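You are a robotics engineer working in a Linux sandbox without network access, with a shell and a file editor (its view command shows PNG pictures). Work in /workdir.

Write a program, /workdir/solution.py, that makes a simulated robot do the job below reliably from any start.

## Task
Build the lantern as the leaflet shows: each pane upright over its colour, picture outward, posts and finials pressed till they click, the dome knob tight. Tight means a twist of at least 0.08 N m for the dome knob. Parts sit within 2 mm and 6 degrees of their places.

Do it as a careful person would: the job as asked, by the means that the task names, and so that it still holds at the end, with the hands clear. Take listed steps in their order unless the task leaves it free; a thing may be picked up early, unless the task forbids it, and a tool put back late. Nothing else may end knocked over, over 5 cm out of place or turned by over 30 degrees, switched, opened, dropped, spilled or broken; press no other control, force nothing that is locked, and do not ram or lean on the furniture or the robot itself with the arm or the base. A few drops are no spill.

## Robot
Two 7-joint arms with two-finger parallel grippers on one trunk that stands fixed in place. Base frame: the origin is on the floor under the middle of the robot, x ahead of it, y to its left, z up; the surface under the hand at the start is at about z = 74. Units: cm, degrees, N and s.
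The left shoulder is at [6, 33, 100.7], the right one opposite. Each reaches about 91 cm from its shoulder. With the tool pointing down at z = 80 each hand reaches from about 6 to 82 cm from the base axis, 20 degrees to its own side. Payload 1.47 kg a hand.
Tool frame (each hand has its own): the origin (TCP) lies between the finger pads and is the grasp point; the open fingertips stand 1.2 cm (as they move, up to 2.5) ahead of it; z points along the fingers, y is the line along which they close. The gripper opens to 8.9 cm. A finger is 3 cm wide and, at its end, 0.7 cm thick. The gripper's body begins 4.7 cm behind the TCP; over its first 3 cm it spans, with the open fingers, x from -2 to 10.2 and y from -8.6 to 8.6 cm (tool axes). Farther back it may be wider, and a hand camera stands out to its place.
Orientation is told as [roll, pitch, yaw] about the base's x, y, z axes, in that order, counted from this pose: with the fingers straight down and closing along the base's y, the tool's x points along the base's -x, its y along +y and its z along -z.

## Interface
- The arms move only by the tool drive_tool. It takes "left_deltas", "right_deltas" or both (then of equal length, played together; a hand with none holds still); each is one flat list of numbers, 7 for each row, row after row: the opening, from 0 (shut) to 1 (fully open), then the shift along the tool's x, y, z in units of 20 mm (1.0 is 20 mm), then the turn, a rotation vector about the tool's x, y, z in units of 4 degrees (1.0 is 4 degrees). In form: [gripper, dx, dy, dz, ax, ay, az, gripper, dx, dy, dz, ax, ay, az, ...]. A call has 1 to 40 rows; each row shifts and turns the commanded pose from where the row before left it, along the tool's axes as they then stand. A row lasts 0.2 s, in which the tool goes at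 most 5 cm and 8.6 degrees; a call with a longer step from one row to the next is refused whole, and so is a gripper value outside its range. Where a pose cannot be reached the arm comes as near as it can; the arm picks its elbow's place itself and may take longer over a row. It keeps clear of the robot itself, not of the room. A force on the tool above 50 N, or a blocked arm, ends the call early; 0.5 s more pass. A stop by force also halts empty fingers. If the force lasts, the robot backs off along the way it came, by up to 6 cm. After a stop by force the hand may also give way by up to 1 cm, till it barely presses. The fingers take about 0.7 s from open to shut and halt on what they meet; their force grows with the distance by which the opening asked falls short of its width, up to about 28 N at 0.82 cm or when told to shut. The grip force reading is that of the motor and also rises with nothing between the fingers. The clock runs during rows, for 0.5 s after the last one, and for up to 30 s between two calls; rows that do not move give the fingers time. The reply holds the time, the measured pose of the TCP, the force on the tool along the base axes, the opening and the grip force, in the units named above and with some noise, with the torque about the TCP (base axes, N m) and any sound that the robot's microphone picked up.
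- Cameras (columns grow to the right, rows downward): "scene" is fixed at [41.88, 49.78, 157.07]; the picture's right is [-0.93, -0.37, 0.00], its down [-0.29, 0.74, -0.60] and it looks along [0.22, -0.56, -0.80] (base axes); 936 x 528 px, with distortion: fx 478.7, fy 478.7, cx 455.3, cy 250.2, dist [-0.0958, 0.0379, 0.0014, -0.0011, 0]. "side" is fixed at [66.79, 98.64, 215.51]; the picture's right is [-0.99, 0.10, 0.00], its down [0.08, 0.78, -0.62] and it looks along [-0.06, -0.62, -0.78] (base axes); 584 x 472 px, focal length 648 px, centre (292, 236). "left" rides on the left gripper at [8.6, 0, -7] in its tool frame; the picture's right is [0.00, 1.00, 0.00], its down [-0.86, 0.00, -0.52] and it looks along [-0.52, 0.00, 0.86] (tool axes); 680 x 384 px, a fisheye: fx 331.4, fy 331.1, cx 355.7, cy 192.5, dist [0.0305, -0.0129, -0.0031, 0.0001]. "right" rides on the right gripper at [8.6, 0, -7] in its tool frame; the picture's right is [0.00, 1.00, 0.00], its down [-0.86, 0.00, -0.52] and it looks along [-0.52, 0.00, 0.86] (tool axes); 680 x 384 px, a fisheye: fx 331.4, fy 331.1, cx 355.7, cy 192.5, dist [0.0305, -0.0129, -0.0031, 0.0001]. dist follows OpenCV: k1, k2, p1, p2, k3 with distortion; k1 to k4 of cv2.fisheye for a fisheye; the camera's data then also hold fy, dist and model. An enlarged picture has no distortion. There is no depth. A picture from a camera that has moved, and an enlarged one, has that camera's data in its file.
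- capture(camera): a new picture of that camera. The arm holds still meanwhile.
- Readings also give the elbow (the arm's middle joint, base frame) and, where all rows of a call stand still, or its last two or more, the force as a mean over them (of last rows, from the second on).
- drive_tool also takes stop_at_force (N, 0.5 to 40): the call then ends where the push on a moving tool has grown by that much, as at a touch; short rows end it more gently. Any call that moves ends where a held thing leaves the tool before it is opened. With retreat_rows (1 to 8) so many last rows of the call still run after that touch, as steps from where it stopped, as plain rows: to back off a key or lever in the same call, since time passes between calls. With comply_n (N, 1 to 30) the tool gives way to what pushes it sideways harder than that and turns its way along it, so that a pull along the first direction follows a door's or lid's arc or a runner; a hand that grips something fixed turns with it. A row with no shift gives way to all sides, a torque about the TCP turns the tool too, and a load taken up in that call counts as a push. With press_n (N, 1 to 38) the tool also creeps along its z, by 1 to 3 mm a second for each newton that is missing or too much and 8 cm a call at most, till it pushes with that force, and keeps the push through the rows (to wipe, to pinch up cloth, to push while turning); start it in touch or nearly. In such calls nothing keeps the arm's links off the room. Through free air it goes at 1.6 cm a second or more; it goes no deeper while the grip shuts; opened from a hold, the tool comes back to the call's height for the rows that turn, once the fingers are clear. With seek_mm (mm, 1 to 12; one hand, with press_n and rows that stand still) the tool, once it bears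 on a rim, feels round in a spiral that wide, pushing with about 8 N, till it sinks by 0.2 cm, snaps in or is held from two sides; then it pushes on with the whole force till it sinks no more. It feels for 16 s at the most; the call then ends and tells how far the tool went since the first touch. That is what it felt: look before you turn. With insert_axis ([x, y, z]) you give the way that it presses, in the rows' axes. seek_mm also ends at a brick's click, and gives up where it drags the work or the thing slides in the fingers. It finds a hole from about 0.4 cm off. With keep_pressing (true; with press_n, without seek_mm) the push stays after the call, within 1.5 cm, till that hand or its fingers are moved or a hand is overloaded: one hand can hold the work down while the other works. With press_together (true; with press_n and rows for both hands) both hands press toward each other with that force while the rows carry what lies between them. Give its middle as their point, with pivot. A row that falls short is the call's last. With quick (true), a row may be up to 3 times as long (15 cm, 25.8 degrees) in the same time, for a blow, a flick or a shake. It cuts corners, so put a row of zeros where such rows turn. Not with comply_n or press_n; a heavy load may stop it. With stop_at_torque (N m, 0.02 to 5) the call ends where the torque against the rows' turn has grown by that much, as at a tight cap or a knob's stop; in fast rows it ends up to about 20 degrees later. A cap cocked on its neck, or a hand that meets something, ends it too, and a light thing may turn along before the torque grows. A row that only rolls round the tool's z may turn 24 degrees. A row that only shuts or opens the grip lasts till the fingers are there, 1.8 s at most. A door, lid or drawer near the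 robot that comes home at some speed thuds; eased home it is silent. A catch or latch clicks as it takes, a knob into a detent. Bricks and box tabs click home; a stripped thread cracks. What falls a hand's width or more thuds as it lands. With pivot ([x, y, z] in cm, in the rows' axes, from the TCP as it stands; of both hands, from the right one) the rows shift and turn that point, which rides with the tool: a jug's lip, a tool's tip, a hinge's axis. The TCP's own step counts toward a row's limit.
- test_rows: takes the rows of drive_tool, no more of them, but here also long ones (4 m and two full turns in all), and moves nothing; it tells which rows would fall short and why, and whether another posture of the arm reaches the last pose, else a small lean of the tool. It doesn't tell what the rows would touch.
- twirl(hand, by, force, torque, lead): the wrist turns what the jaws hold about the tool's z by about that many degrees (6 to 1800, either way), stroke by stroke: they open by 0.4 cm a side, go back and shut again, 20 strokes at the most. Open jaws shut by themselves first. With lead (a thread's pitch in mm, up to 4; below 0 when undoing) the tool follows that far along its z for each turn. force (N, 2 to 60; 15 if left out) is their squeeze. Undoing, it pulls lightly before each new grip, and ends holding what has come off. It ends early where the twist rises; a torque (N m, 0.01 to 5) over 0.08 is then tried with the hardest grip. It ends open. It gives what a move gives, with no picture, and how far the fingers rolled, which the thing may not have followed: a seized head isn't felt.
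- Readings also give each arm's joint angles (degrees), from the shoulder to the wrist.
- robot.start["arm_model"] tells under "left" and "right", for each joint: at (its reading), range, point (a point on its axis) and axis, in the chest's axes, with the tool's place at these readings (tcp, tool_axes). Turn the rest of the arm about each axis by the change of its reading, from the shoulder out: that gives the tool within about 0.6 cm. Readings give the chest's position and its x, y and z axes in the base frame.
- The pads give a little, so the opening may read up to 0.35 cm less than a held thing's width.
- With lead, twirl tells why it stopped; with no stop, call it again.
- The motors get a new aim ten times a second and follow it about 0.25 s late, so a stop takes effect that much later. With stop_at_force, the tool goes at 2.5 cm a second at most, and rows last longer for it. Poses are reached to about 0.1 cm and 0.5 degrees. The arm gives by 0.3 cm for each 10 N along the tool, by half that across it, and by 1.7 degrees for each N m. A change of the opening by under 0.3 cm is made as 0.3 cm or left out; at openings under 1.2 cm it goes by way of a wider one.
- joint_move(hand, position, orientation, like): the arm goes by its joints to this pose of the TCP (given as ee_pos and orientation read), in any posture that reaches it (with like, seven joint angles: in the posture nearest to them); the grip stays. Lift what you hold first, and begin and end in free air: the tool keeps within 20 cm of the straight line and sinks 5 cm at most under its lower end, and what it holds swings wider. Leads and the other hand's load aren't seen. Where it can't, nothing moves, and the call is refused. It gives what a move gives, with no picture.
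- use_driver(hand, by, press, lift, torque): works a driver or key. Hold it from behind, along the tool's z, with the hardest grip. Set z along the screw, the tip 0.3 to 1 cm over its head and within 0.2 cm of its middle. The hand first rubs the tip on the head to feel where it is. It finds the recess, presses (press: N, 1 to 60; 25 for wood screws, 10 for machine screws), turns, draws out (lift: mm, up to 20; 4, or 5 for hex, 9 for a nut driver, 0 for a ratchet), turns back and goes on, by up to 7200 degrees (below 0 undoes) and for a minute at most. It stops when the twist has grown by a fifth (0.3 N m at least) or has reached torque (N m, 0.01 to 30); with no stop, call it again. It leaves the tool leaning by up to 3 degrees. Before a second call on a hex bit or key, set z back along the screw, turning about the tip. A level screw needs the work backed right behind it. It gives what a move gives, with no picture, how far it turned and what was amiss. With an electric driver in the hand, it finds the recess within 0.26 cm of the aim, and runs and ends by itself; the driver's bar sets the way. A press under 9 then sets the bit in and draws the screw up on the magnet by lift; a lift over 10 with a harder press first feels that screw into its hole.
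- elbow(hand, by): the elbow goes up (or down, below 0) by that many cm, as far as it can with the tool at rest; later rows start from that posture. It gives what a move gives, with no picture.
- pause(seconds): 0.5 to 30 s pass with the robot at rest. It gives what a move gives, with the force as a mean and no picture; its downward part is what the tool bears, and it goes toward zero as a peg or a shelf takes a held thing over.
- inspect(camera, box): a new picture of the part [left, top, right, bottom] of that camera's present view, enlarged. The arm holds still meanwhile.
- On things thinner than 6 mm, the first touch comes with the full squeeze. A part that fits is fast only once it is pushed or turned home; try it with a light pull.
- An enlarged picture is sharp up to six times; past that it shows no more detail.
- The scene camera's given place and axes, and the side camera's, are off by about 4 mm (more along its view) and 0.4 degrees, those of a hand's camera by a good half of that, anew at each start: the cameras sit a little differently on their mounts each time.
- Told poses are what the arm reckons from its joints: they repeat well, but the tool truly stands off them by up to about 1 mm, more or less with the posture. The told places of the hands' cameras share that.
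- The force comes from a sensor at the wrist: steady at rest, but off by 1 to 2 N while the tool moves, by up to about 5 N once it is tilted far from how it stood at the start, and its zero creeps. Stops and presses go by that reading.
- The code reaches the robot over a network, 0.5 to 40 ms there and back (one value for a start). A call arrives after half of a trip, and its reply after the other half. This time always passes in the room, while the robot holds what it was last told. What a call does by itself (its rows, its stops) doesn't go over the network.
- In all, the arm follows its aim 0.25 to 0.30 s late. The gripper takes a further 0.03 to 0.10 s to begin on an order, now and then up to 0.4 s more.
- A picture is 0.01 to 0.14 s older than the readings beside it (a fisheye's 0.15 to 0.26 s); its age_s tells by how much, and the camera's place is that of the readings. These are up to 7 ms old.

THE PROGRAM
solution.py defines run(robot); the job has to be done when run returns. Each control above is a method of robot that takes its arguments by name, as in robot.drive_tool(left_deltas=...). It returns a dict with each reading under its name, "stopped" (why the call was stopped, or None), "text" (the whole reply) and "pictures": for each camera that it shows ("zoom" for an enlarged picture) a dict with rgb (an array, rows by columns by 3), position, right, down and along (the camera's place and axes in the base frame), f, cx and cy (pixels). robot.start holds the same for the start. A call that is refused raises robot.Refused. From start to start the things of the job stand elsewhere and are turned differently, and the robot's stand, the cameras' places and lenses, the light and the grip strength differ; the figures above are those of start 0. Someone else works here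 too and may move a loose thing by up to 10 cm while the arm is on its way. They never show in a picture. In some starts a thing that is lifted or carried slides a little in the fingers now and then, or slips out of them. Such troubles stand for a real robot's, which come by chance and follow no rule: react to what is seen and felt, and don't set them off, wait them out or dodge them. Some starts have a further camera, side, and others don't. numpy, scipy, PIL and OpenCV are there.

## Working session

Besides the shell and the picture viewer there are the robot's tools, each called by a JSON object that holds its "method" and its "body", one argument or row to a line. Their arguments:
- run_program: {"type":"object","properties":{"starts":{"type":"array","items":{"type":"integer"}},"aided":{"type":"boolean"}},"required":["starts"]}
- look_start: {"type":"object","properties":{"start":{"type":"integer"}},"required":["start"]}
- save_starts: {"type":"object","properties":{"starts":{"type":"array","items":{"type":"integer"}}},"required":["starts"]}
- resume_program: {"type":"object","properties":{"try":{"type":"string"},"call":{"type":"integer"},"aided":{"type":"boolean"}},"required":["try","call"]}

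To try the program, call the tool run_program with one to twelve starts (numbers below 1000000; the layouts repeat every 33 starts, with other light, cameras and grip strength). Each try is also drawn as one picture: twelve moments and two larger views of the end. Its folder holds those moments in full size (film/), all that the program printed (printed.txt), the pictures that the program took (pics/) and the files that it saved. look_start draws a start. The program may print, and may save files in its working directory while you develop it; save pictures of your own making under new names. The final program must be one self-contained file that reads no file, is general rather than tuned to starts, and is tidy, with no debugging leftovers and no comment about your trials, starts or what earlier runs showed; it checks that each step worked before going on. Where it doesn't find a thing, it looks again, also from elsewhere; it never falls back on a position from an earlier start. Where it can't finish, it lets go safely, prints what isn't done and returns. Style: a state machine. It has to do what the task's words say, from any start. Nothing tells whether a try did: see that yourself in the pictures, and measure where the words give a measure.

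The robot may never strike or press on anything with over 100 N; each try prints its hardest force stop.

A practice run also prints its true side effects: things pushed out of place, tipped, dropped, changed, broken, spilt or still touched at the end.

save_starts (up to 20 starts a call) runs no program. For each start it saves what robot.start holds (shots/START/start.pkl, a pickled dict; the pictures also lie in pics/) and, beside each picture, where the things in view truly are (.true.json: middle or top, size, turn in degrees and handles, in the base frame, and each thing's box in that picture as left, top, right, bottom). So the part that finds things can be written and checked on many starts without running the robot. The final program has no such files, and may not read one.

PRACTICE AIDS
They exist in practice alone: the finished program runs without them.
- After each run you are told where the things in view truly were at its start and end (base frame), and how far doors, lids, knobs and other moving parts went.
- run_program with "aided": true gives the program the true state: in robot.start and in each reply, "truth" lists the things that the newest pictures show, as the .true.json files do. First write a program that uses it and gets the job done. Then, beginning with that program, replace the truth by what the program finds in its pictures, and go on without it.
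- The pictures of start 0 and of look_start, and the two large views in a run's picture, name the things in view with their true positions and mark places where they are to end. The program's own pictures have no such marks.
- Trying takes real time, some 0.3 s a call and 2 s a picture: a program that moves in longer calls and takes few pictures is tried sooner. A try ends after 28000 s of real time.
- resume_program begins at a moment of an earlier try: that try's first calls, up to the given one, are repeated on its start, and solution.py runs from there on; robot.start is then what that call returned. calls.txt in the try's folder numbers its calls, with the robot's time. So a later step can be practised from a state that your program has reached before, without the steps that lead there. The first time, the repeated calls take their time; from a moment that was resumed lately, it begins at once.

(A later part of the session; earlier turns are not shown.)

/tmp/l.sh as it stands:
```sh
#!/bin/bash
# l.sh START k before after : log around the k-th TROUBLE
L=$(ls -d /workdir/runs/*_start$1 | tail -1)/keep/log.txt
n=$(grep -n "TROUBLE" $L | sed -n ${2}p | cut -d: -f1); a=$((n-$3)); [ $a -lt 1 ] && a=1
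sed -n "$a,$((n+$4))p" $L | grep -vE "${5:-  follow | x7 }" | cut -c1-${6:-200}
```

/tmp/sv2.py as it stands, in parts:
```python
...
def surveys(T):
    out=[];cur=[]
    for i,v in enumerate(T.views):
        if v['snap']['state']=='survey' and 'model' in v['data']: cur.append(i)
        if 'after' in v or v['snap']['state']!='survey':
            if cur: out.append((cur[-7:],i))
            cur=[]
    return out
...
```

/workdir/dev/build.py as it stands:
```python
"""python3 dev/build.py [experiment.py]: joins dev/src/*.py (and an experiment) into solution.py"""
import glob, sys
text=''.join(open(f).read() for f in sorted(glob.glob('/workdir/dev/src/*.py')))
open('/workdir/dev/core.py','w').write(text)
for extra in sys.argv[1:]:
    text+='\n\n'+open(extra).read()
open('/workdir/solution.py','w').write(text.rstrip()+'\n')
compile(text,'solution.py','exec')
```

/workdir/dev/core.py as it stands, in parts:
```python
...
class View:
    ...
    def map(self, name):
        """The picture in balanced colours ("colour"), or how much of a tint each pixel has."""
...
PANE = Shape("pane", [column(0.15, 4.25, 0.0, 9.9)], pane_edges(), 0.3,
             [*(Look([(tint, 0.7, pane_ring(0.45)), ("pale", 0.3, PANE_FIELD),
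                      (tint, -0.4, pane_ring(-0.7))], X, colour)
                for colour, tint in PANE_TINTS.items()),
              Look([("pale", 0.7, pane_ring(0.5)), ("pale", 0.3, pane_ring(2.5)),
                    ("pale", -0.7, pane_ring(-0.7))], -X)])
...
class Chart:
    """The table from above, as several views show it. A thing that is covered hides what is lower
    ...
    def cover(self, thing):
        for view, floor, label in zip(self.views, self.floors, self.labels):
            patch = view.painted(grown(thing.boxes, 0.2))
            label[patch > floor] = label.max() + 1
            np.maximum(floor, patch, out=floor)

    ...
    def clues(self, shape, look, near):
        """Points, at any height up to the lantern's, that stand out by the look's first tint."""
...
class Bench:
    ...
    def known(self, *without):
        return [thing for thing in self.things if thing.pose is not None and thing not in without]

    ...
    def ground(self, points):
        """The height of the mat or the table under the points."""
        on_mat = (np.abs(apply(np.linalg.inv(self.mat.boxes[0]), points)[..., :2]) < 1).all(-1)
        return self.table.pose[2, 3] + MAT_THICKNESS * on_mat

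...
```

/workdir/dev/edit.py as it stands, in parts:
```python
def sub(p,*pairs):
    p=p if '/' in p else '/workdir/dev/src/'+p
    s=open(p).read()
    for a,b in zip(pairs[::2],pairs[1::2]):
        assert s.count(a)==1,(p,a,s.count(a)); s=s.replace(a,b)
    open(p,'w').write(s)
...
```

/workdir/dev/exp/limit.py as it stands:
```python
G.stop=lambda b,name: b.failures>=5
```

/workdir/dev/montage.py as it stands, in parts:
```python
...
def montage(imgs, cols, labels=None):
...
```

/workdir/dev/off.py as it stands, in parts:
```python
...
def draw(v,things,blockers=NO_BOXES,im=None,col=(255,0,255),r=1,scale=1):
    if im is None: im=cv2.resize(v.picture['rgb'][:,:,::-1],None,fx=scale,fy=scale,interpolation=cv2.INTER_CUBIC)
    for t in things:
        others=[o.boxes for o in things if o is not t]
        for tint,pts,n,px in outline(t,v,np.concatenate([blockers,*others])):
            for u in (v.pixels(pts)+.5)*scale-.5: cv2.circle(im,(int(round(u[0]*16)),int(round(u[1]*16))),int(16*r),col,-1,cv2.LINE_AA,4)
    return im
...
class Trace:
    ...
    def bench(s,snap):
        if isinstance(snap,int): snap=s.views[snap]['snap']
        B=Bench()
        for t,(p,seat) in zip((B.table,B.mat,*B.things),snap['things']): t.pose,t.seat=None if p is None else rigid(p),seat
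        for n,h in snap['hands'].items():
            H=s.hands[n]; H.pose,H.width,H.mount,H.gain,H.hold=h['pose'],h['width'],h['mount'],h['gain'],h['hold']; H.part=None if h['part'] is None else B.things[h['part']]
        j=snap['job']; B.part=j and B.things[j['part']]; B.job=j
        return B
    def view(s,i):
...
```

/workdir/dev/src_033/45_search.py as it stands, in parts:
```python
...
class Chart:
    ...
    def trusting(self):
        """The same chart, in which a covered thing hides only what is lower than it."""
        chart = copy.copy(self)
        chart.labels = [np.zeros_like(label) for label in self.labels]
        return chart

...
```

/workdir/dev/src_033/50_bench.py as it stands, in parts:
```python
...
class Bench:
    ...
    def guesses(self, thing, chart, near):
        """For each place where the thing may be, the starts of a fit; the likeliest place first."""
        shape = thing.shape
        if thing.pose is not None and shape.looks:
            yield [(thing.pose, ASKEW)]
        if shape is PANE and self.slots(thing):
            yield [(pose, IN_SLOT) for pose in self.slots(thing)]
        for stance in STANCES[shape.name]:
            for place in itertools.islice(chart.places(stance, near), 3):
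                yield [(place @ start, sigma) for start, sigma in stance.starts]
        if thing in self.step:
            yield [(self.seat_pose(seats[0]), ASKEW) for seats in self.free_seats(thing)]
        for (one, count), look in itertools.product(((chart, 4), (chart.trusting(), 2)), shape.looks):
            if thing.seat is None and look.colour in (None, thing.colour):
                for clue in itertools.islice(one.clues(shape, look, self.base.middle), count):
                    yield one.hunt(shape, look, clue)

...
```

```bash
cd /workdir; cat /tmp/sv2.py /tmp/o2.py | cut -c1-200; /tmp/l.sh 607 5 40 50 "  follow | fly | x[0-9]+ " 170; ls runs/033_start607/film | tail -3
```

```text
"""replay a survey: FOLDER index-of-survey"""
import sys; sys.path.insert(0,'/workdir/dev')
from off import *
import core
def surveys(T):
    out=[];cur=[]
    for i,v in enumerate(T.views):
        if v['snap']['state']=='survey' and 'model' in v['data']: cur.append(i)
        if 'after' in v or v['snap']['state']!='survey':
            if cur: out.append((cur[-7:],i))
            cur=[]
    return out
def verbose():
    bf=core.best_fit
    def f(thing,starts,views,blockers):
        t=time.time(); s=bf(thing,starts,views,blockers); print(f'     guess {thing.shape.name} n{len(starts)} {s:.2f}',thing.middle.round(1),f't{thing.tilt:.0f} {time.time()-t:.1f}s'); return s
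    core.best_fit=f
if __name__=='__main__':
    T=Trace(sys.argv[1]); S=surveys(T); print([s[0][0] for s in S]); verbose()
    for k in map(int,sys.argv[2:]):
        idx,last=S[k]; B=T.bench(T.views[last]['after'] if k==0 else idx[-1])
        if k==0:
            h=B.mat_top; B=Bench(); B.table.pose=turned(0,Z*(h-0.8))
        for h in T.hands.values(): h.part=None
        views=[T.view(i) for i in idx]; out=[]; spy(out); t=time.time()
        fl=Bench.fit_loose
        def g(s,th,v): r=fl(s,th,v); print('  confirm',th.shape.name,out[-1][2],r,s.is_possible(th)); return r
        Bench.fit_loose=g
        print('missing',[t.shape.name for t in B.survey(views)],f'{time.time()-t:.0f}s'); Bench.fit_loose=fl
        print(' | '.join(f'{t.shape.name[:6]} {t.middle.round(1).tolist()} t{t.tilt:.0f} h{heading(t.pose[:3,2 if t.lies else 0]):.0f}' for t in B.known() if t.seat is None))
        cv2.imwrite('/workdir/view/a.png',montage([draw(v,B.known(B.leaflet),r=1) for v in views[:6]],2))
import sys; sys.path.insert(0,'/workdir/dev')
from off import *
ims=[]
for a in sys.argv[1:]:
    if '/' in a: T=Trace(a); continue
    i=int(a); B=T.bench(i); v=T.view(i); th=[B.host]+([p for p in B.posts if p.seat is not None] if B.host is B.base else [])+([B.part] if B.part and B.part.pose is not None else [])
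    im=overlay(v,th,B,520); cv2.putText(im,f'{i} {T.views[i]["snap"]["state"]}',(5,20),0,0.7,(0,255,255),2); ims.append(im)
cv2.imwrite('view/a.png',montage(ims,3))
 880 1533.9    view 128 left f=331
 883 1541.1    view 129 left f=331
 883 1541.1      guess mat n1 0.84 [61.5 -3.9 74.4] t0
 883 1541.1      guess pane n40 0.24 [52.9 11.8 80.6] t0
 883 1541.1      guess pane n1 0.29 [63.5 -8.7 82. ] t4
 883 1541.1      guess pane n3 0.22 [ 64.4 -12.1  81.4] t52
 883 1541.1      guess pane n4 0.19 [33.6 -8.1 81.2] t143
 883 1541.1      guess pane n2 0.20 [34.1 -7.6 78.5] t112
 883 1541.1      guess pane n8 0.11 [29.2  5.4 78.7] t101
 883 1541.1      guess pane n4 0.11 [28.3  4.1 85.3] t101
 883 1541.1      guess pane n6 0.28 [ 41.3 -20.   82.1] t123
 883 1541.1      guess pane n2 0.26 [63.9 -9.2 83.1] t13
 883 1541.1      guess pane n2 0.25 [62.8 -6.3 89.4] t85
 883 1541.1      guess pane n4 0.19 [33.6 -8.1 81.2] t143
 883 1541.1    survey missing ['pane'] 18s
 883 1541.1      mat [61.5, -3.9, 74.4] t0 h0 | base [64.0, -3.9, 75.7] t0 h-1 | roof [59.6, -35.5, 75.9] t0 h3 | leafle [95.1, -11.0, 87.7] t0 h8 | post r [74.2, -25.5, 
 883 1541.1 !! TROUBLE the pane is not to be seen
 883 1541.1 RECOVER [2437s]
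 889 1569.9 SURVEY [2458s]
 892 1574.4    view 130 right f=331
 895 1581.6    view 131 right f=331
 898 1585.0    view 132 right f=331
 904 1602.9    view 133 left f=331
 907 1606.1    view 134 left f=331
 910 1609.3    view 135 left f=331
 913 1616.5    view 136 left f=331
 913 1616.5      guess mat n1 0.84 [61.5 -4.  74.4] t0
 913 1616.5      guess pane n40 0.28 [52.9 13.  80.6] t2
09_1297s.png
10_1525s.png
11_1839s.png
```

```bash
cd /workdir; python3 - <<'EOF'
import sys; sys.path.insert(0,'/workdir/dev')
from off import *
T=Trace('runs/033_start607'); ims=[T.view(i) for i in (130,132,133,134,135,136)]
def img(v):
    return cv2.cvtColor(np.clip(v.data['rgb'] if hasattr(v,'data') else v.rgb,0,255).astype(np.uint8),cv2.COLOR_RGB2BGR)
cv2.imwrite('view/a.png',montage([draw(v,[],r=1) for v in ims],2))
EOF
cat dev/src/45_search.py
```

```text
# ---------------------------------------------------------------------------------------------
# Searching the table
# ---------------------------------------------------------------------------------------------

@dataclass
class Stance:
    """One way in which a thing rests on the table, and how it is found.

    The probes lie around the place where it rests, and are tried at each of the turns. Starts are
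    the poses over that place from which the fit sets out, each with the spreads of a shift and a
    turn in the thing's axes.
    """

    probes: list
    turns: range
    starts: list


def inside_outside(tint, half_x, half_y, z, margin=0.7):
    return [(tint, sign, along_sides(rectangle(half_x - sign * margin, half_y - sign * margin, z), 5))
            for sign in (1, -1)]


def small_part_stance(shape):
    """Upright, or lying with any heading."""
    radius, length = shape.width / 2, shape.profile[-1][0]
    lying = frame(spin(Y * 90), (-0.4 * length, 0, radius))
    return Stance([("gold", 1, circle(0.6 * radius, 1.1 * radius, 8)),
                   ("gold", -1, circle(2.3 * radius, 1.1 * radius, 12))], range(1),
                  [(np.eye(4), (0.3, 0.3, 0.3, 1, 1, 0)),
                   *((turned(degrees) @ lying, (0.3, 0.3, 0.3, 12, 12, 0)) for degrees in ANY_TURN)])


def rack_stance(half_x, half_y):
    """On the mat."""
    (_, _, inside), (_, _, outside) = inside_outside("wood", half_x, half_y, 1.0)
    return Stance([("wood", 0.5, inside), ("mat", -1.5, inside), ("mat", 1, outside)],
                  range(0, 180, 4), LEVEL)


ANY_TURN = range(0, 360, 30)
LEVEL = [(np.eye(4), (0.3, 0.3, 0.02, 0.2, 0.2, 2.5))]
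IN_SLOT = (0.15, 0.5, 0.02, 0.3, 2, 1.5)
ASKEW = (0.3, 0.3, 0.3, 4, 4, 4)
STANCES = {
    MAT.name: [Stance(inside_outside("mat", 16.0, 33.5, MAT_THICKNESS), range(-12, 13, 2),
                      [(np.eye(4), (0.5, 0.5, 0, 0, 0, 1))])],
    BASE.name: [Stance([(tint, 0.25, apply(turned(side), [(5.5, y, 2.0) for y in (-3, -1, 1, 3)]))
                        for tint, side in SIDES.items()], range(0, 360, 5), LEVEL)],
    ROOF.name: [Stance(inside_outside("red", 6.1, 6.1, 1.4), range(0, 90, 5), LEVEL)],
    POST.name: [Stance([("gold", 1, [(0, 0, z) for z in (3, 5, 7, 9, 11)]),
                        ("gold", -0.7, circle(1.9, 11, 8)), ("gold", -0.3, [(0, 0, 14)])], range(1),
                       [(turned(degrees, Z * 1.5), (0.3, 0.3, 0.02, 0.7, 0.7, 10))
                        for degrees in (0, 30, 60)])],
    PANE.name: [],
    POST_RACK.name: [rack_stance(2.4, 10.4)],
    PANE_RACK.name: [rack_stance(2.6, 10.8)],
    LEAFLET.name: [Stance([("white", sign, [(sign * x, y, 0) for x in (0.5, 1.5) for y in range(-23, 24, 2)])
                           for sign in (1, -1)], range(-40, 41, 2), LEVEL)],
    TEA_LIGHT.name: [Stance([("white", 1, circle(1.3, 2.0, 8)), ("white", -1, circle(3.0, 2.0, 12))],
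                            range(1), [(np.eye(4), (0.4, 0.4, 0.4, 8, 8, 0))])],
    KNOB.name: [small_part_stance(KNOB)],
    FINIAL.name: [small_part_stance(FINIAL)],
}


def best_fit(thing, starts, views, blockers):
    """Fits the thing from each of the starts, a pose and its spreads, and keeps the best fit."""
    if not thing.shape.edges:
        thing.pose = starts[0][0]
        return 1.0
    for rounds in (1, 3):
        fits = []
        for thing.pose, sigma in starts:
            pivot = frame(thing.pose[:3, :3], thing.middle)
            support = refine([thing], views, blockers, pivot, sigma, rounds=rounds)
            fits.append((support, thing.pose, sigma))
        fits.sort(key=lambda fit: -fit[0])
        starts = [fit[1:] for fit in fits[:3]]
    support, thing.pose, _ = fits[0]
    return support


def read_picture(pane, views, blockers):
    """Turns the pane's pose the way round that its picture shows, and tells the hue of its border.
    In doubt, the pane has its top up and is as it was."""
    readings = []
    for pose, unchanged in zip(pane.pose @ FLIPS, (0.1, 0, 0, 0)):
        clearness, hue = unchanged + 0.15 * pose[2, 2], np.zeros(3)
        for view in views:
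            facing = max(0.0, unit(view.eye - pane.middle) @ pose[:3, 0])
            border, field = (view.hues(apply(pose, points), blockers)
                             for points in (PANE_BORDER, PANE_FIELD))
            if len(border) > 2 and len(field) > 1:
                bold = [ramp(np.linalg.norm(hues, axis=1), 0.05, 0.1).mean() for hues in (border, field)]
                clearness += facing * (bold[0] - bold[1] - 0.15)
                hue += facing * border.mean(0)
        readings.append((clearness, hue, pose))
    _, hue, pane.pose = max(readings, key=lambda reading: reading[0])
    return hue


def read_roof(roof, chart):
    """Turns the roof's pose over if what seems to be its underside has the top's yellow diamonds."""
    diamonds = apply(roof.pose, circle(4.66, 0.8, 4))
    if chart.trusting().evidence("yellow", diamonds[None], -roof.pose[:3, 2]).mean() > 0.1:
        roof.pose = roof.pose @ frame(spin(X * 180), Z * 2.2)


class Chart:
    """The table from above, as several views show it. A thing that is covered hides what is lower
    than it, and in a search for a tint that it has itself, also what is in front of it."""

    CELL = 0.25
    SKY = 1e3

    def __init__(self, views, low=(20, -60), high=(95, 60)):
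        self.views = views
        x, y = np.meshgrid(*(np.arange(a, b, self.CELL) for a, b in zip(low, high)), indexing="ij")
        self.points = np.stack([x, y, np.zeros_like(x)], -1)
        self.floors, self.labels = [], []
        for view in views:
            camera = view.picture
            rows, columns = np.indices(camera["rgb"].shape[:2])
            rim = np.hypot(columns - camera["cx"], rows - camera["cy"]) > 1.03 * camera["f"]
            hand = view.painted(grown(np.concatenate([view.fingers, view.load]), 0.15)) > 0
            self.floors.append(np.float32(self.SKY) * (rim | hand))
            self.labels.append(np.zeros_like(rows))

    def cover(self, thing):
        for view, floor, label in zip(self.views, self.floors, self.labels):
            patch = view.painted(grown(thing.boxes, 0.2))
            label[patch > floor] = label.max() + 1
            np.maximum(floor, patch, out=floor)

    def trusting(self):
        """The same chart, in which a covered thing hides only what is lower than it."""
        chart = copy.copy(self)
        chart.labels = [np.zeros_like(label) for label in self.labels]
        return chart

    def evidence(self, tint, points, normals=None):
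        """For each point of a grid, the share of the views that show the tint there. With normals,
        only the views count that they are facing."""
        seen, count = 0.0, 0.4
        for view, floor, label in zip(self.views, self.floors, self.labels):
            alike = np.bincount(label.ravel(), view.map(tint).ravel() - 0.25) > 0
            floor = np.where(alike[label] & (label > 0), np.float32(self.SKY), floor)
            pixels = view.pixels(points)
            valid = view.shows(pixels, 0) & (points[..., 2] > sample(floor, pixels) - 0.3)
            if normals is not None:
                valid = valid * ramp((unit(view.eye - points) * normals).sum(-1), 0.1, 0.4)
            seen, count = seen + valid * sample(view.map(tint), pixels), count + valid
        return (seen / count).astype(np.float32)

    def peaks(self, scores, apart):
        """The cells with the best scores, each so many cm from the ones before."""
        while scores.max() > 0.15:
            cell = np.unravel_index(np.argmax(scores), scores.shape)
            yield cell
            cv2.circle(scores, (int(cell[1]), int(cell[0])), int(apart / self.CELL), -1, -1)

    def places(self, stance, near=None):
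        """The poses at which the probes agree with the views, the best first."""
        pad = int(40 / self.CELL)
        rows, columns = self.points.shape[:2]
        layers = {(tint, point[2]) for tint, _, points in stance.probes for point in points}
        layers = {(tint, z): np.pad(self.evidence(tint, self.points + Z * z), pad) for tint, z in layers}
        best, turns = np.full((2, rows, columns), -1.0, np.float32)
        for degrees in stance.turns:
            score = np.zeros((rows, columns), np.float32)
            for tint, weight, points in stance.probes:
                cells = np.round(apply(turned(degrees), points) / self.CELL).astype(int) + pad
                score += weight / len(points) * sum(layers[tint, point[2]][i:i + rows, j:j + columns]
                                                    for point, (i, j, _) in zip(points, cells))
            score = cv2.GaussianBlur(score, (0, 0), 1.0)
            turns[score > best] = degrees
            best = np.maximum(best, score)
        if near is not None:
            best[np.linalg.norm(self.points[..., :2] - near[:2], axis=-1) > 16] = -1
        return (turned(turns[cell], self.points[cell]) for cell in self.peaks(best, 3))

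    def clues(self, shape, look, near):
        """Points, at any height up to the lantern's, that stand out by the look's first tint."""
        rises, layers = np.array([0.5, 1.2, 3.0, 5.0, 8.0, 12.2, 13.5]), []
        blur = 0.5 * np.median(shape.boxes[0].diagonal()[:3]) / self.CELL
        for rise in rises:
            layer = self.evidence(look.probes[0][0], self.points + Z * rise)
            layers.append(cv2.GaussianBlur(layer, (0, 0), blur)
                          - 0.7 * cv2.GaussianBlur(layer, (0, 0), 3 * blur))
        scores = np.max(layers, 0) * (1.5 - 0.015 * np.linalg.norm(self.points - near, axis=-1))
        return (self.points[cell] + Z * rises[np.argmax(layers, 0)[cell]]
                for cell in self.peaks(scores.astype(np.float32), 5))

    def hunt(self, shape, look, clue):
        """Starts for the fit of a part that lies anyhow at the clue. Random poses are bred till the
        views agree with the look; the turned poses that do nearly as well are starts too."""
        def scores(turns, middles):
            turns, total = turns.as_matrix(), 0.0
            normals = None if look.facing is None else (turns @ look.facing)[:, None]
            for tint, weight, points in look.probes:
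                points = (points - shape.middle) @ turns.swapaxes(1, 2) + middles[:, None]
                buried = (points[..., 2] < lowest) & (weight > 0)
                total = total + weight * (self.evidence(tint, points, normals) - buried).mean(1)
            return total

        dice, lowest = np.random.default_rng(0), self.points[..., 2].min() - 0.1
        size = np.linalg.norm(look.probes[0][2] - shape.middle, axis=1).max()
        turns, middles = Rotation.random(4000, dice), clue + 0.4 * size * dice.normal(size=(4000, 3))
        for spread in (*np.geomspace(0.3, 0.02, 12), 0.0):
            parents = np.repeat(np.argsort(-scores(turns, middles))[:40], 20)
            changes = spread * dice.normal(size=(len(parents), 6)) * dice.random((len(parents), 1))
            turns = Rotation.from_rotvec(2 * changes[:, 3:]) * turns[parents]
            middles = middles[parents] + size * changes[:, :3]
        turns = turns[0] * Rotation.create_group("O")
        twins = scores(turns, middles[:1])
        return [(frame(turn, middles[0] - turn @ shape.middle), (0.3, 0.3, 0.3, *[25 / size] * 2, 12))
                for turn in turns[twins > twins.max() - 0.15].as_matrix()]
```

View /workdir/view/a.png

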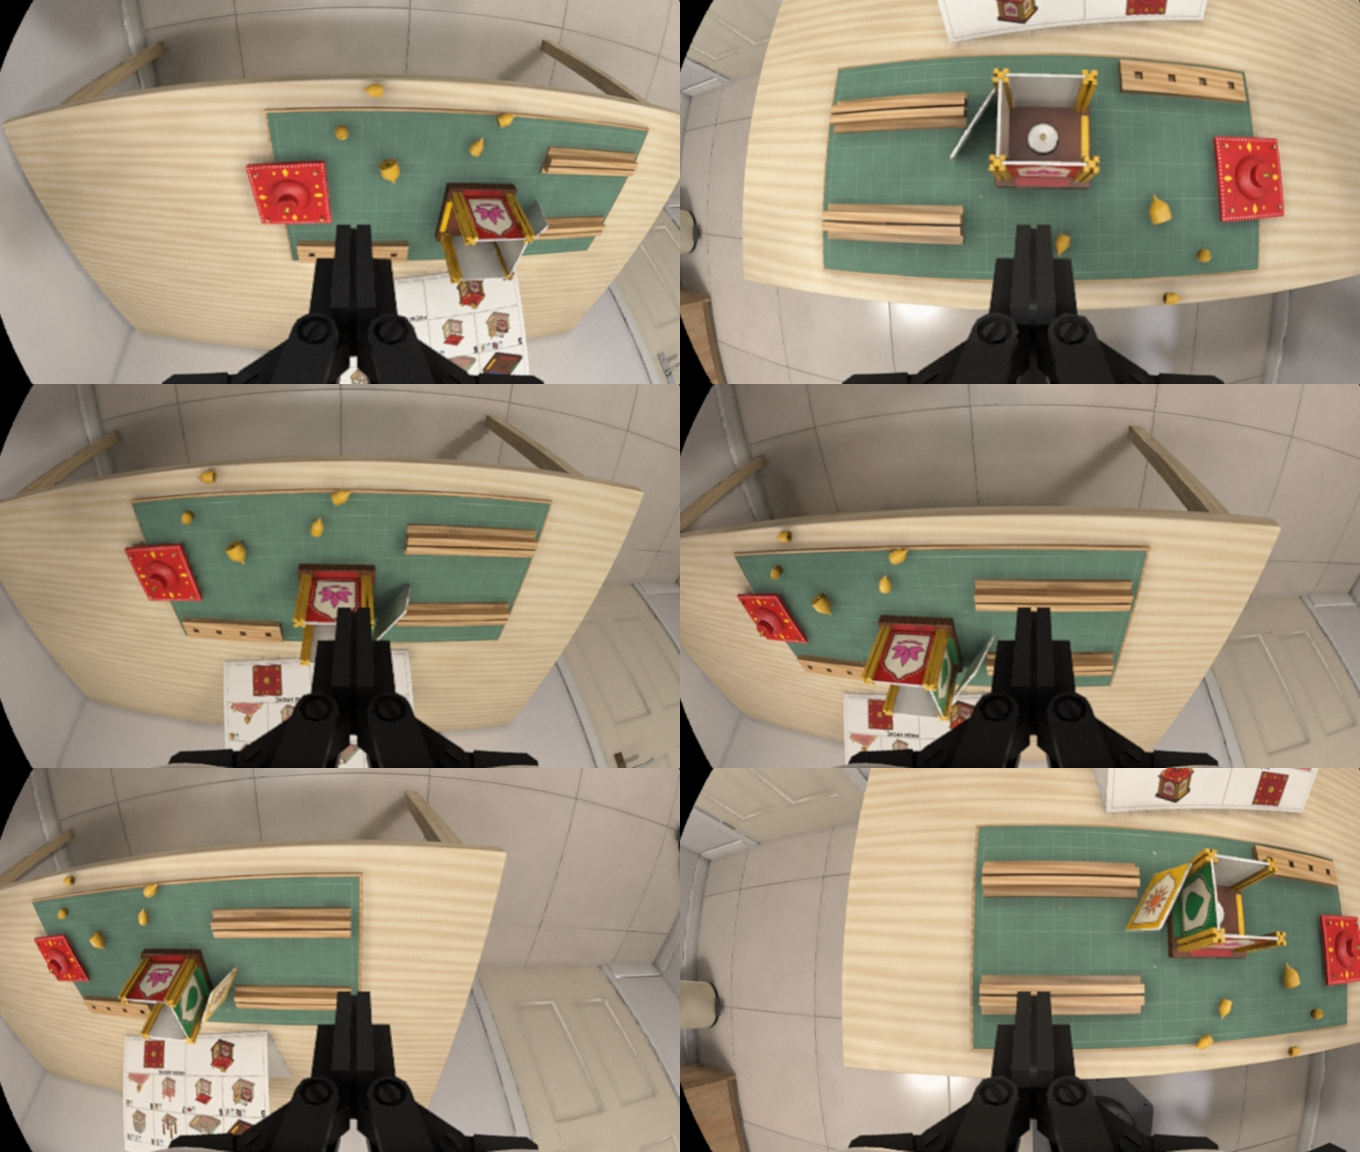

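```bash
cd /workdir; awk '$1>=913' runs/033_start607/keep/log.txt | grep -vE "  follow | fly |view |guess mat| mat \[" | awk '!/guess pane/ || $(NF-4)>0.33 || $6>0.33' | cut -c1-150 | head -60; sed -n '/^PANE_HUES/,/^ROOF/p' dev/src/30_shapes.py
```

```text
 913 1616.5    fit base x7 support 0.68 [ 0.02 -0.02 -0.14] [-0.2  0.2  0.1]
 913 1616.5    fit roof x7 support 0.81 [-0.01 -0.02  0.13] [ 1.5  0.4 -0. ]
 913 1616.5    fit roof x7 support 0.82 [-0.04  0.03  0.23] [ 2.   0.7 -0.1]
 913 1616.5    fit post rack x7 support 0.52 [ 0.25 -0.05 -0.02] [ 0.3 -0.2 -0.4]
 913 1616.5    fit post rack x7 support 0.52 [ 0.3  -0.06 -0.05] [ 0.5 -0.5 -0.2]
 913 1616.5    fit pane rack x7 support 0.76 [0.02 0.   0.01] [0.2 0.  0.1]
 913 1616.5    fit pane rack x7 support 0.76 [0.02 0.   0.03] [0.2 0.  0.1]
 913 1616.5    fit pane rack x7 support 0.70 [0.02 0.03 0.03] [ 0.2  0.2 -0.3]
 913 1616.5    fit pane rack x7 support 0.70 [0.   0.03 0.09] [ 0.   0.6 -0.3]
 913 1616.5    fit dome knob x7 support 0.85 [-0.02 -0.02 -0.  ] [ 0.   0.3 -0.4]
 913 1616.5    fit dome knob x7 support 0.85 [-0.02 -0.02  0.  ] [ 0.2  0.4 -0.4]
 913 1616.5    fit finial x7 support 0.86 [-0.02 -0.02  0.05] [-0.2 -0.2  0.1]
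 913 1616.5    fit finial x7 support 0.86 [-0.03 -0.    0.1 ] [-0.7 -0.7  0.3]
 913 1616.5    fit finial x7 support 0.78 [ 0.   -0.03  0.  ] [-0.   0.1 -1.7]
 913 1616.5    fit finial x7 support 0.78 [ 0.   -0.03  0.01] [-0.2  0.2 -1.9]
 913 1616.5    fit finial x7 support 0.77 [-0.02 -0.03  0.01] [ 0.1  0.  -1. ]
 913 1616.5    fit finial x7 support 0.77 [-0.02 -0.02  0.03] [ 0.4 -0.  -1.1]
 913 1616.5    fit finial x7 support 0.87 [-0.01 -0.02  0.01] [-0.4 -1.2  0.2]
 913 1616.5    fit finial x7 support 0.87 [-0.01 -0.02  0.02] [-0.7 -2.3  0.1]
 913 1616.5      guess pane n1 0.32 [63.3 -8.6 82. ] t4
 913 1616.5      guess pane n4 0.22 [32.6 -9.3 83. ] t114
 913 1616.5      guess pane n4 0.19 [ 30.6 -17.7  85.2] t112
 913 1616.5      guess pane n2 0.12 [29.3  0.7 89. ] t17
 913 1616.5      guess pane n4 0.27 [ 41.7 -20.3  82.1] t114
 913 1616.5      guess pane n4 0.22 [32.6 -9.3 83. ] t114
 913 1616.5    survey missing ['pane'] 22s
 913 1616.5 CHOOSE [2520s]
 913 1616.5 !! TROUBLE the pane is not to be seen or not to be gripped
 913 1616.5 RECOVER [2520s]
 919 1644.9 SURVEY [2541s]
 943 1691.7    fit base x7 support 0.68 [ 0.02  0.03 -0.15] [-0.2  0.3 -0.2]
 943 1691.7    fit roof x7 support 0.79 [0.03 0.01 0.13] [ 1.5  0.6 -0.2]
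 943 1691.7    fit roof x7 support 0.81 [-0.01  0.05  0.23] [ 1.9  0.9 -0.1]
 943 1691.7    fit post rack x7 support 0.55 [-0.31  0.05  0.02] [ 0.  -0.1  0.2]
 943 1691.7    fit post rack x7 support 0.55 [-0.34  0.06  0.05] [ 0.  -0.3  0.2]
 943 1691.7    fit pane rack x7 support 0.77 [-0.02 -0.07  0.02] [-0.   0.1 -0.1]
 943 1691.7    fit pane rack x7 support 0.77 [-0.02 -0.07  0.03] [ 0.   0.2 -0. ]
 943 1691.7    fit pane rack x7 support 0.68 [-0.05 -0.08  0.01] [-0.   0.2  0.1]
 943 1691.7    fit pane rack x7 support 0.68 [-0.06 -0.09  0.02] [0.  0.7 0.1]
 943 1691.7    fit dome knob x7 support 0.85 [ 0.04  0.01 -0.02] [-0.1 -0.   0.1]
 943 1691.7    fit dome knob x7 support 0.85 [ 0.05  0.01 -0.04] [-0.2 -0.4  0.1]
 943 1691.7    fit finial x7 support 0.85 [ 0.03 -0.03  0.02] [ 0.1 -0.2  0. ]
 943 1691.7    fit finial x7 support 0.85 [ 0.03 -0.02  0.03] [ 0.4 -0.7  0.8]
 943 1691.7    fit finial x7 support 0.76 [-0.01  0.03 -0.01] [-0.2  0.   1.4]
 943 1691.7    fit finial x7 support 0.76 [-0.01  0.03 -0.02] [-0.5  0.3  1.5]
 943 1691.7    fit finial x7 support 0.75 [ 0.03  0.01 -0.02] [-1.   0.1 -1. ]
 943 1691.7    fit finial x7 support 0.75 [ 0.04  0.01 -0.05] [-2.5  0.2 -1.4]
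 943 1691.7    fit finial x7 support 0.89 [ 0.03  0.02 -0.01] [0.1 0.  0.3]
 943 1691.7    fit finial x7 support 0.89 [ 0.03  0.02 -0.02] [0.3 0.2 0.4]
 943 1691.7      guess pane n2 0.22 [ 65.8 -12.6  80.5] t32
 943 1691.7      guess pane n4 0.13 [ 28.2 -12.7  80.7] t68
 943 1691.7      guess pane n5 0.20 [ 41.9 -20.7  82.3] t170
 943 1691.7      guess pane n2 0.46 [64.1 -3.6 86.5] t91
 943 1691.7    survey missing [] 18s
 943 1691.7 CHOOSE [2606s]
 949 1718.6      guess pane n1 0.46 [64.  -3.4 86. ] t87
 949 1718.6      guess pane n40 0.38 [68.9 13.4 80.5] t0
 949 1718.6      guess pane n2 0.23 [ 70.1 -15.1  90.7] t84
 949 1718.6      guess pane n2 0.19 [ 56.3 -15.3  90.9] t168
 949 1718.6      guess pane n1 0.14 [ 52.  -13.8  80.5] t97
PANE_HUES = {"green": (-0.5, 0.85, -0.35), "blue": (-0.65, -0.1, 0.75), "red": (0.8, -0.45, -0.35),
             "yellow": (0.5, 0.3, -0.8)}

ROOF = Shape("roof", [column(6.2, 6.2, 0.8, 1.4), column(3.7, 3.7, 0.0, 0.8), column(3.0, 3.0, 1.4, 3.0),
```

```bash
cd /workdir; cat > /tmp/e1.py <<'EOF'
import sys; sys.path.insert(0,'/workdir/dev')
from edit import *
sub('45_search.py','''    def evidence(self, tint''','''    def glimpses(self):
        """The chart as each of its views alone shows it."""
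        for view, floor, label in zip(self.views, self.floors, self.labels):
            chart = copy.copy(self)
            chart.views, chart.floors, chart.labels = [view], [floor], [label]
            yield chart

    def evidence(self, tint''')
sub('50_bench.py','''        for (one, count), look in itertools.product(((chart, 4), (chart.trusting(), 2)), shape.looks):
''','''        charts = [(chart, 4), (chart.trusting(), 2), *((one, 1) for one in chart.glimpses())]
        for (one, count), look in itertools.product(charts, shape.looks):
''')
EOF
python3 /tmp/e1.py; python3 dev/build.py; python3 /tmp/sv2.py runs/033_start607 2>&1 | tail -1;  python3 /tmp/sv2.py runs/033_start610 2>&1 | tail -1; sed -n '/^def pane_ring/,/^PANE_HUES/p' dev/src/30_shapes.py
```

```text
[0, 67, 76, 103, 123, 130, 137, 147]
[0, 58, 80, 103, 110, 119, 128]
def pane_ring(inset):
    """Points that are so far inside the outline of a pane."""
    return along_sides(np.roll(rectangle(4.25 - inset, 4.95 - inset), 1, 1) + Z * 4.95, 6)


# A pane's picture faces along x. Its border has the pane's colour, the field within is cream.
FLIPS = [frame(spin(axis * 180), Z * 4.95) @ turned(0, -Z * 4.95) for axis in (0 * X, Z, X, Y)]
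PANE_BORDER = [(0.15, side * y, z) for side in (-1, 1)
               for y, z in ((3.9, 3.5), (3.9, 6.5), (2.7, 8.4), (2.2, 8.7), (3.4, 9.0))]
PANE_FIELD = [(0.15, side * y, z) for side in (-1, 1) for y, z in ((2.5, 1.5), (2.0, 1.4), (2.2, 6.6))]
PANE_TINTS = {"green": "green", "blue": "blue", "red": "red", "yellow": "gold"}
PANE = Shape("pane", [column(0.15, 4.25, 0.0, 9.9)], pane_edges(), 0.3,
             [*(Look([(tint, 0.7, pane_ring(0.45)), ("pale", 0.3, PANE_FIELD),
                      (tint, -0.4, pane_ring(-0.7))], X, colour)
                for colour, tint in PANE_TINTS.items()),
              Look([("pale", 0.7, pane_ring(0.5)), ("pale", 0.3, pane_ring(2.5)),
                    ("pale", -0.7, pane_ring(-0.7))], -X)])
PANE_HUES = {"green": (-0.5, 0.85, -0.35), "blue": (-0.65, -0.1, 0.75), "red": (0.8, -0.45, -0.35),
```

```bash
cd /workdir; export OMP_NUM_THREADS=1; (python3 /tmp/sv2.py runs/033_start607 4 5 6 > /tmp/a1 2>&1 & python3 /tmp/sv2.py runs/033_start610 3 4 5 > /tmp/a2 2>&1; wait); for f in /tmp/a1 /tmp/a2; do grep -E "guess pane|missing|Error|error" $f | awk '/missing|rror/ || $4>0.36' | cut -c1-150; echo; done
```

```text
missing ['pane'] 35s
missing ['pane'] 34s
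     guess pane n2 0.46 [64.1 -3.6 86.5] t91 0.3s
missing [] 34s

     guess pane n1 0.39 [53.9  4.7 77.9] t106 0.1s
missing ['pane'] 32s
     guess pane n1 0.47 [54.1  7.  77.3] t93 0.2s
     guess pane n2 0.42 [53.8  4.9 79.9] t122 0.3s
     guess pane n2 0.75 [53.8  6.1 80. ] t52 0.3s
missing [] 31s
     guess pane n2 0.37 [53.9  4.7 81.6] t36 0.3s
     guess pane n2 0.48 [53.9  5.2 79.3] t123 0.3s
missing [] 31s
```

```bash
cd /workdir; cat > /tmp/g1.py <<'EOF'
import sys; sys.path.insert(0,'/workdir/dev'); sys.path.insert(0,'/tmp')
from sv2 import *
T=Trace(sys.argv[1]); S=surveys(T); idx,last=S[int(sys.argv[2])]; B=T.bench(idx[-1])
for h in T.hands.values(): h.part=None
views=[T.view(i) for i in idx]; chart=Chart(views); chart.points[...,2]=B.ground(chart.points)
pane=B.panes['yellow']; pane.pose=None
for t in B.known(): chart.cover(t)
look=[l for l in PANE.looks if l.colour=='yellow'][0]
ims=[]
for k,one in enumerate(chart.glimpses()):
    for c in (one,one.trusting()):
        cl=list(itertools.islice(c.clues(PANE,look,B.base.middle),3)); print(k,[x.round(0).tolist() for x in cl])
v=views[-1]; m=v.map('gold'); fl=chart.floors[-1]; lab=chart.labels[-1]
im=np.hstack([np.dstack([m*255]*3),np.dstack([(fl>0)*120,(lab*20)%255,m*255])]).astype(np.uint8); cv2.imwrite('/workdir/view/a.png',im)
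EOF
python3 /tmp/g1.py runs/033_start607 5
```

```text
0 [[63.0, -10.0, 78.0], [58.0, -12.0, 83.0]]
0 [[55.0, -12.0, 87.0], [60.0, -11.0, 87.0], [54.0, -20.0, 78.0]]
1 [[64.0, -10.0, 78.0]]
1 [[67.0, -11.0, 87.0], [59.0, -11.0, 87.0], [55.0, -20.0, 78.0]]
2 [[64.0, -9.0, 78.0]]
2 [[55.0, -19.0, 78.0], [66.0, -8.0, 87.0], [60.0, -8.0, 87.0]]
3 []
3 [[54.0, -19.0, 78.0], [60.0, -8.0, 87.0], [54.0, -8.0, 88.0]]
4 []
4 [[53.0, -18.0, 78.0], [54.0, 3.0, 87.0], [48.0, -13.0, 83.0]]
5 []
5 [[54.0, -18.0, 78.0], [56.0, 4.0, 87.0], [50.0, -12.0, 83.0]]
6 [[64.0, -9.0, 78.0], [64.0, 6.0, 75.0], [68.0, 4.0, 78.0]]
6 [[55.0, -18.0, 78.0], [54.0, -14.0, 83.0], [67.0, 4.0, 87.0]]
```

View /workdir/view/a.png

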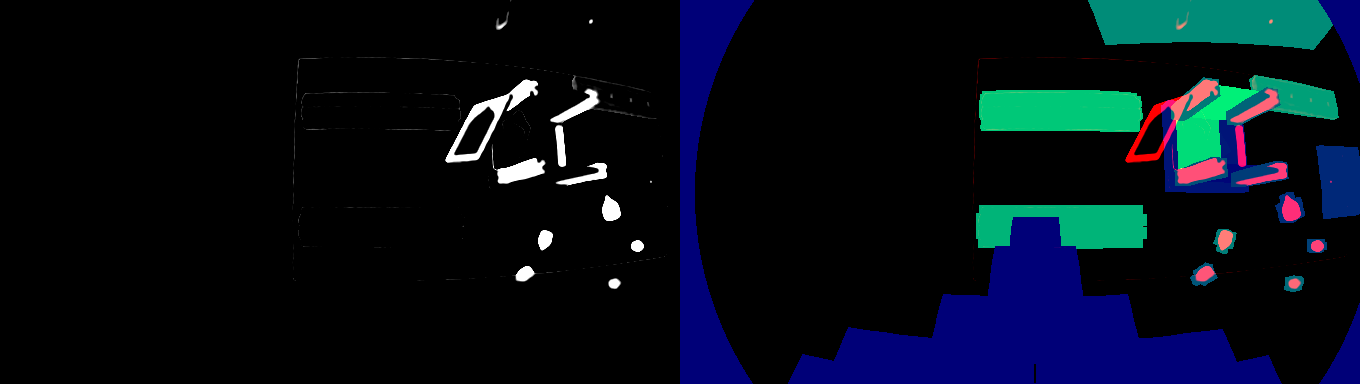

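```bash
cd /workdir; sed -i 's/\*((one, 1) for one in chart.glimpses())/*((one, 2) for one in chart.glimpses())/' dev/src/50_bench.py; python3 dev/build.py; export OMP_NUM_THREADS=1; (python3 /tmp/sv2.py runs/033_start607 4 5 6 > /tmp/a1 2>&1 & python3 /tmp/sv2.py runs/033_start610 3 4 5 > /tmp/a2 2>&1; wait); for f in /tmp/a1 /tmp/a2; do grep -E "guess pane|missing|Error|error" $f | awk '/missing|rror/ || $4>0.36 || ($5 ~ /^\[6/ && $6>2)' | cut -c1-150; echo; done; awk '$1>=957' runs/033_start610/keep/log.txt | grep -vE "  follow | fly |view |guess mat| mat \[| x7 " | awk '!/guess pane/ || $6>0.36' | cut -c1-150 | head -40
```

```text
     guess pane n1 0.23 [64.4  4.4 77. ] t143 0.2s
missing ['pane'] 41s
     guess pane n2 0.47 [65.4  5.1 79. ] t88 0.3s
missing [] 40s
     guess pane n2 0.46 [64.1 -3.6 86.5] t91 0.3s
     guess pane n4 0.17 [61.4 24.6 92. ] t118 0.5s
     guess pane n2 0.40 [65.   5.3 78.4] t15 0.3s
missing [] 41s

     guess pane n1 0.39 [53.9  4.7 77.9] t106 0.2s
missing ['pane'] 37s
     guess pane n1 0.47 [54.1  7.  77.3] t93 0.1s
     guess pane n2 0.28 [69.4 12.5 76.4] t97 0.3s
     guess pane n2 0.42 [53.8  4.9 79.9] t122 0.3s
     guess pane n2 0.75 [53.8  6.1 80. ] t52 0.3s
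     guess pane n4 0.29 [69.2 12.4 76.7] t80 0.5s
     guess pane n2 0.25 [68.9 11.4 75.9] t72 0.3s
missing [] 36s
     guess pane n2 0.37 [53.9  4.7 81.6] t36 0.3s
     guess pane n2 0.14 [67.8 12.  90.2] t165 0.3s
     guess pane n2 0.48 [53.9  5.2 79.3] t123 0.3s
missing [] 36s

 957 1589.8      guess pane n1 0.39 [53.9  4.7 77.9] t106
 957 1589.8    survey missing ['pane'] 18s
 957 1589.8 !! TROUBLE the pane is not to be seen
 957 1589.8 RECOVER [2484s]
 963 1617.7 SURVEY [2503s]
 987 1665.1      guess pane n1 0.47 [54.1  7.  77.3] t93
 987 1665.1      guess pane n2 0.42 [53.8  4.9 79.9] t122
 987 1665.1      guess pane n2 0.75 [53.8  6.1 80. ] t52
 987 1665.1    survey missing [] 17s
 987 1665.1 CHOOSE [2565s]
 993 1692.6      guess pane n4 0.41 [44.1  5.2 88.4] t85
 993 1692.6      guess pane n2 0.37 [45.2  4.9 87.1] t80
 993 1692.6      guess pane n2 0.47 [39.9 12.1 82.4] t98
 993 1692.6      guess pane n2 0.37 [45.2  4.9 87.1] t80
 993 1692.6 !! TROUBLE the pane is not where it was
 993 1692.6 RECOVER [2593s]
 999 1710.3 SURVEY [2605s]
1023 1757.9      guess pane n2 0.37 [53.9  4.7 81.6] t36
1023 1757.9      guess pane n2 0.48 [53.9  5.2 79.3] t123
1023 1757.9    survey missing [] 21s
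1023 1757.9 CHOOSE [2671s]
1029 1786.3      guess pane n2 0.45 [39.6 11.9 82.8] t99
1029 1786.3      guess pane n2 0.45 [43.8  4.7 87.4] t103
1029 1786.3      guess pane n2 0.42 [40.5 12.3 82.7] t83
1029 1786.3 !! TROUBLE the pane is not where it was
1029 1786.3 RECOVER [2701s]
1040 1811.5    SWING left [-15. -48.   0. 133.  24.  87. 107.] [ 33.6  30.2 113.6]
1042 1814.5 SURVEY [2721s]
1066 1862.1      guess pane n3 0.40 [53.9  4.4 78.9] t118
1066 1862.1      guess pane n1 0.47 [53.9  5.2 79.4] t123
1066 1862.1    survey missing [] 22s
1066 1862.1 CHOOSE [2793s]
1072 1894.1      guess pane n4 0.42 [43.9  4.8 87.6] t103
1072 1894.1      guess pane n2 0.41 [39.5 12.5 82.8] t75
1072 1894.1 !! TROUBLE the pane is not where it was
1072 1894.1 RECOVER [2829s]
```

```bash
cd /workdir; python3 dev/build.py dev/exp/trace.py dev/exp/limit.py; rm -rf dev/src_034; cp -r dev/src dev/src_034
```

```text
(no output)
```

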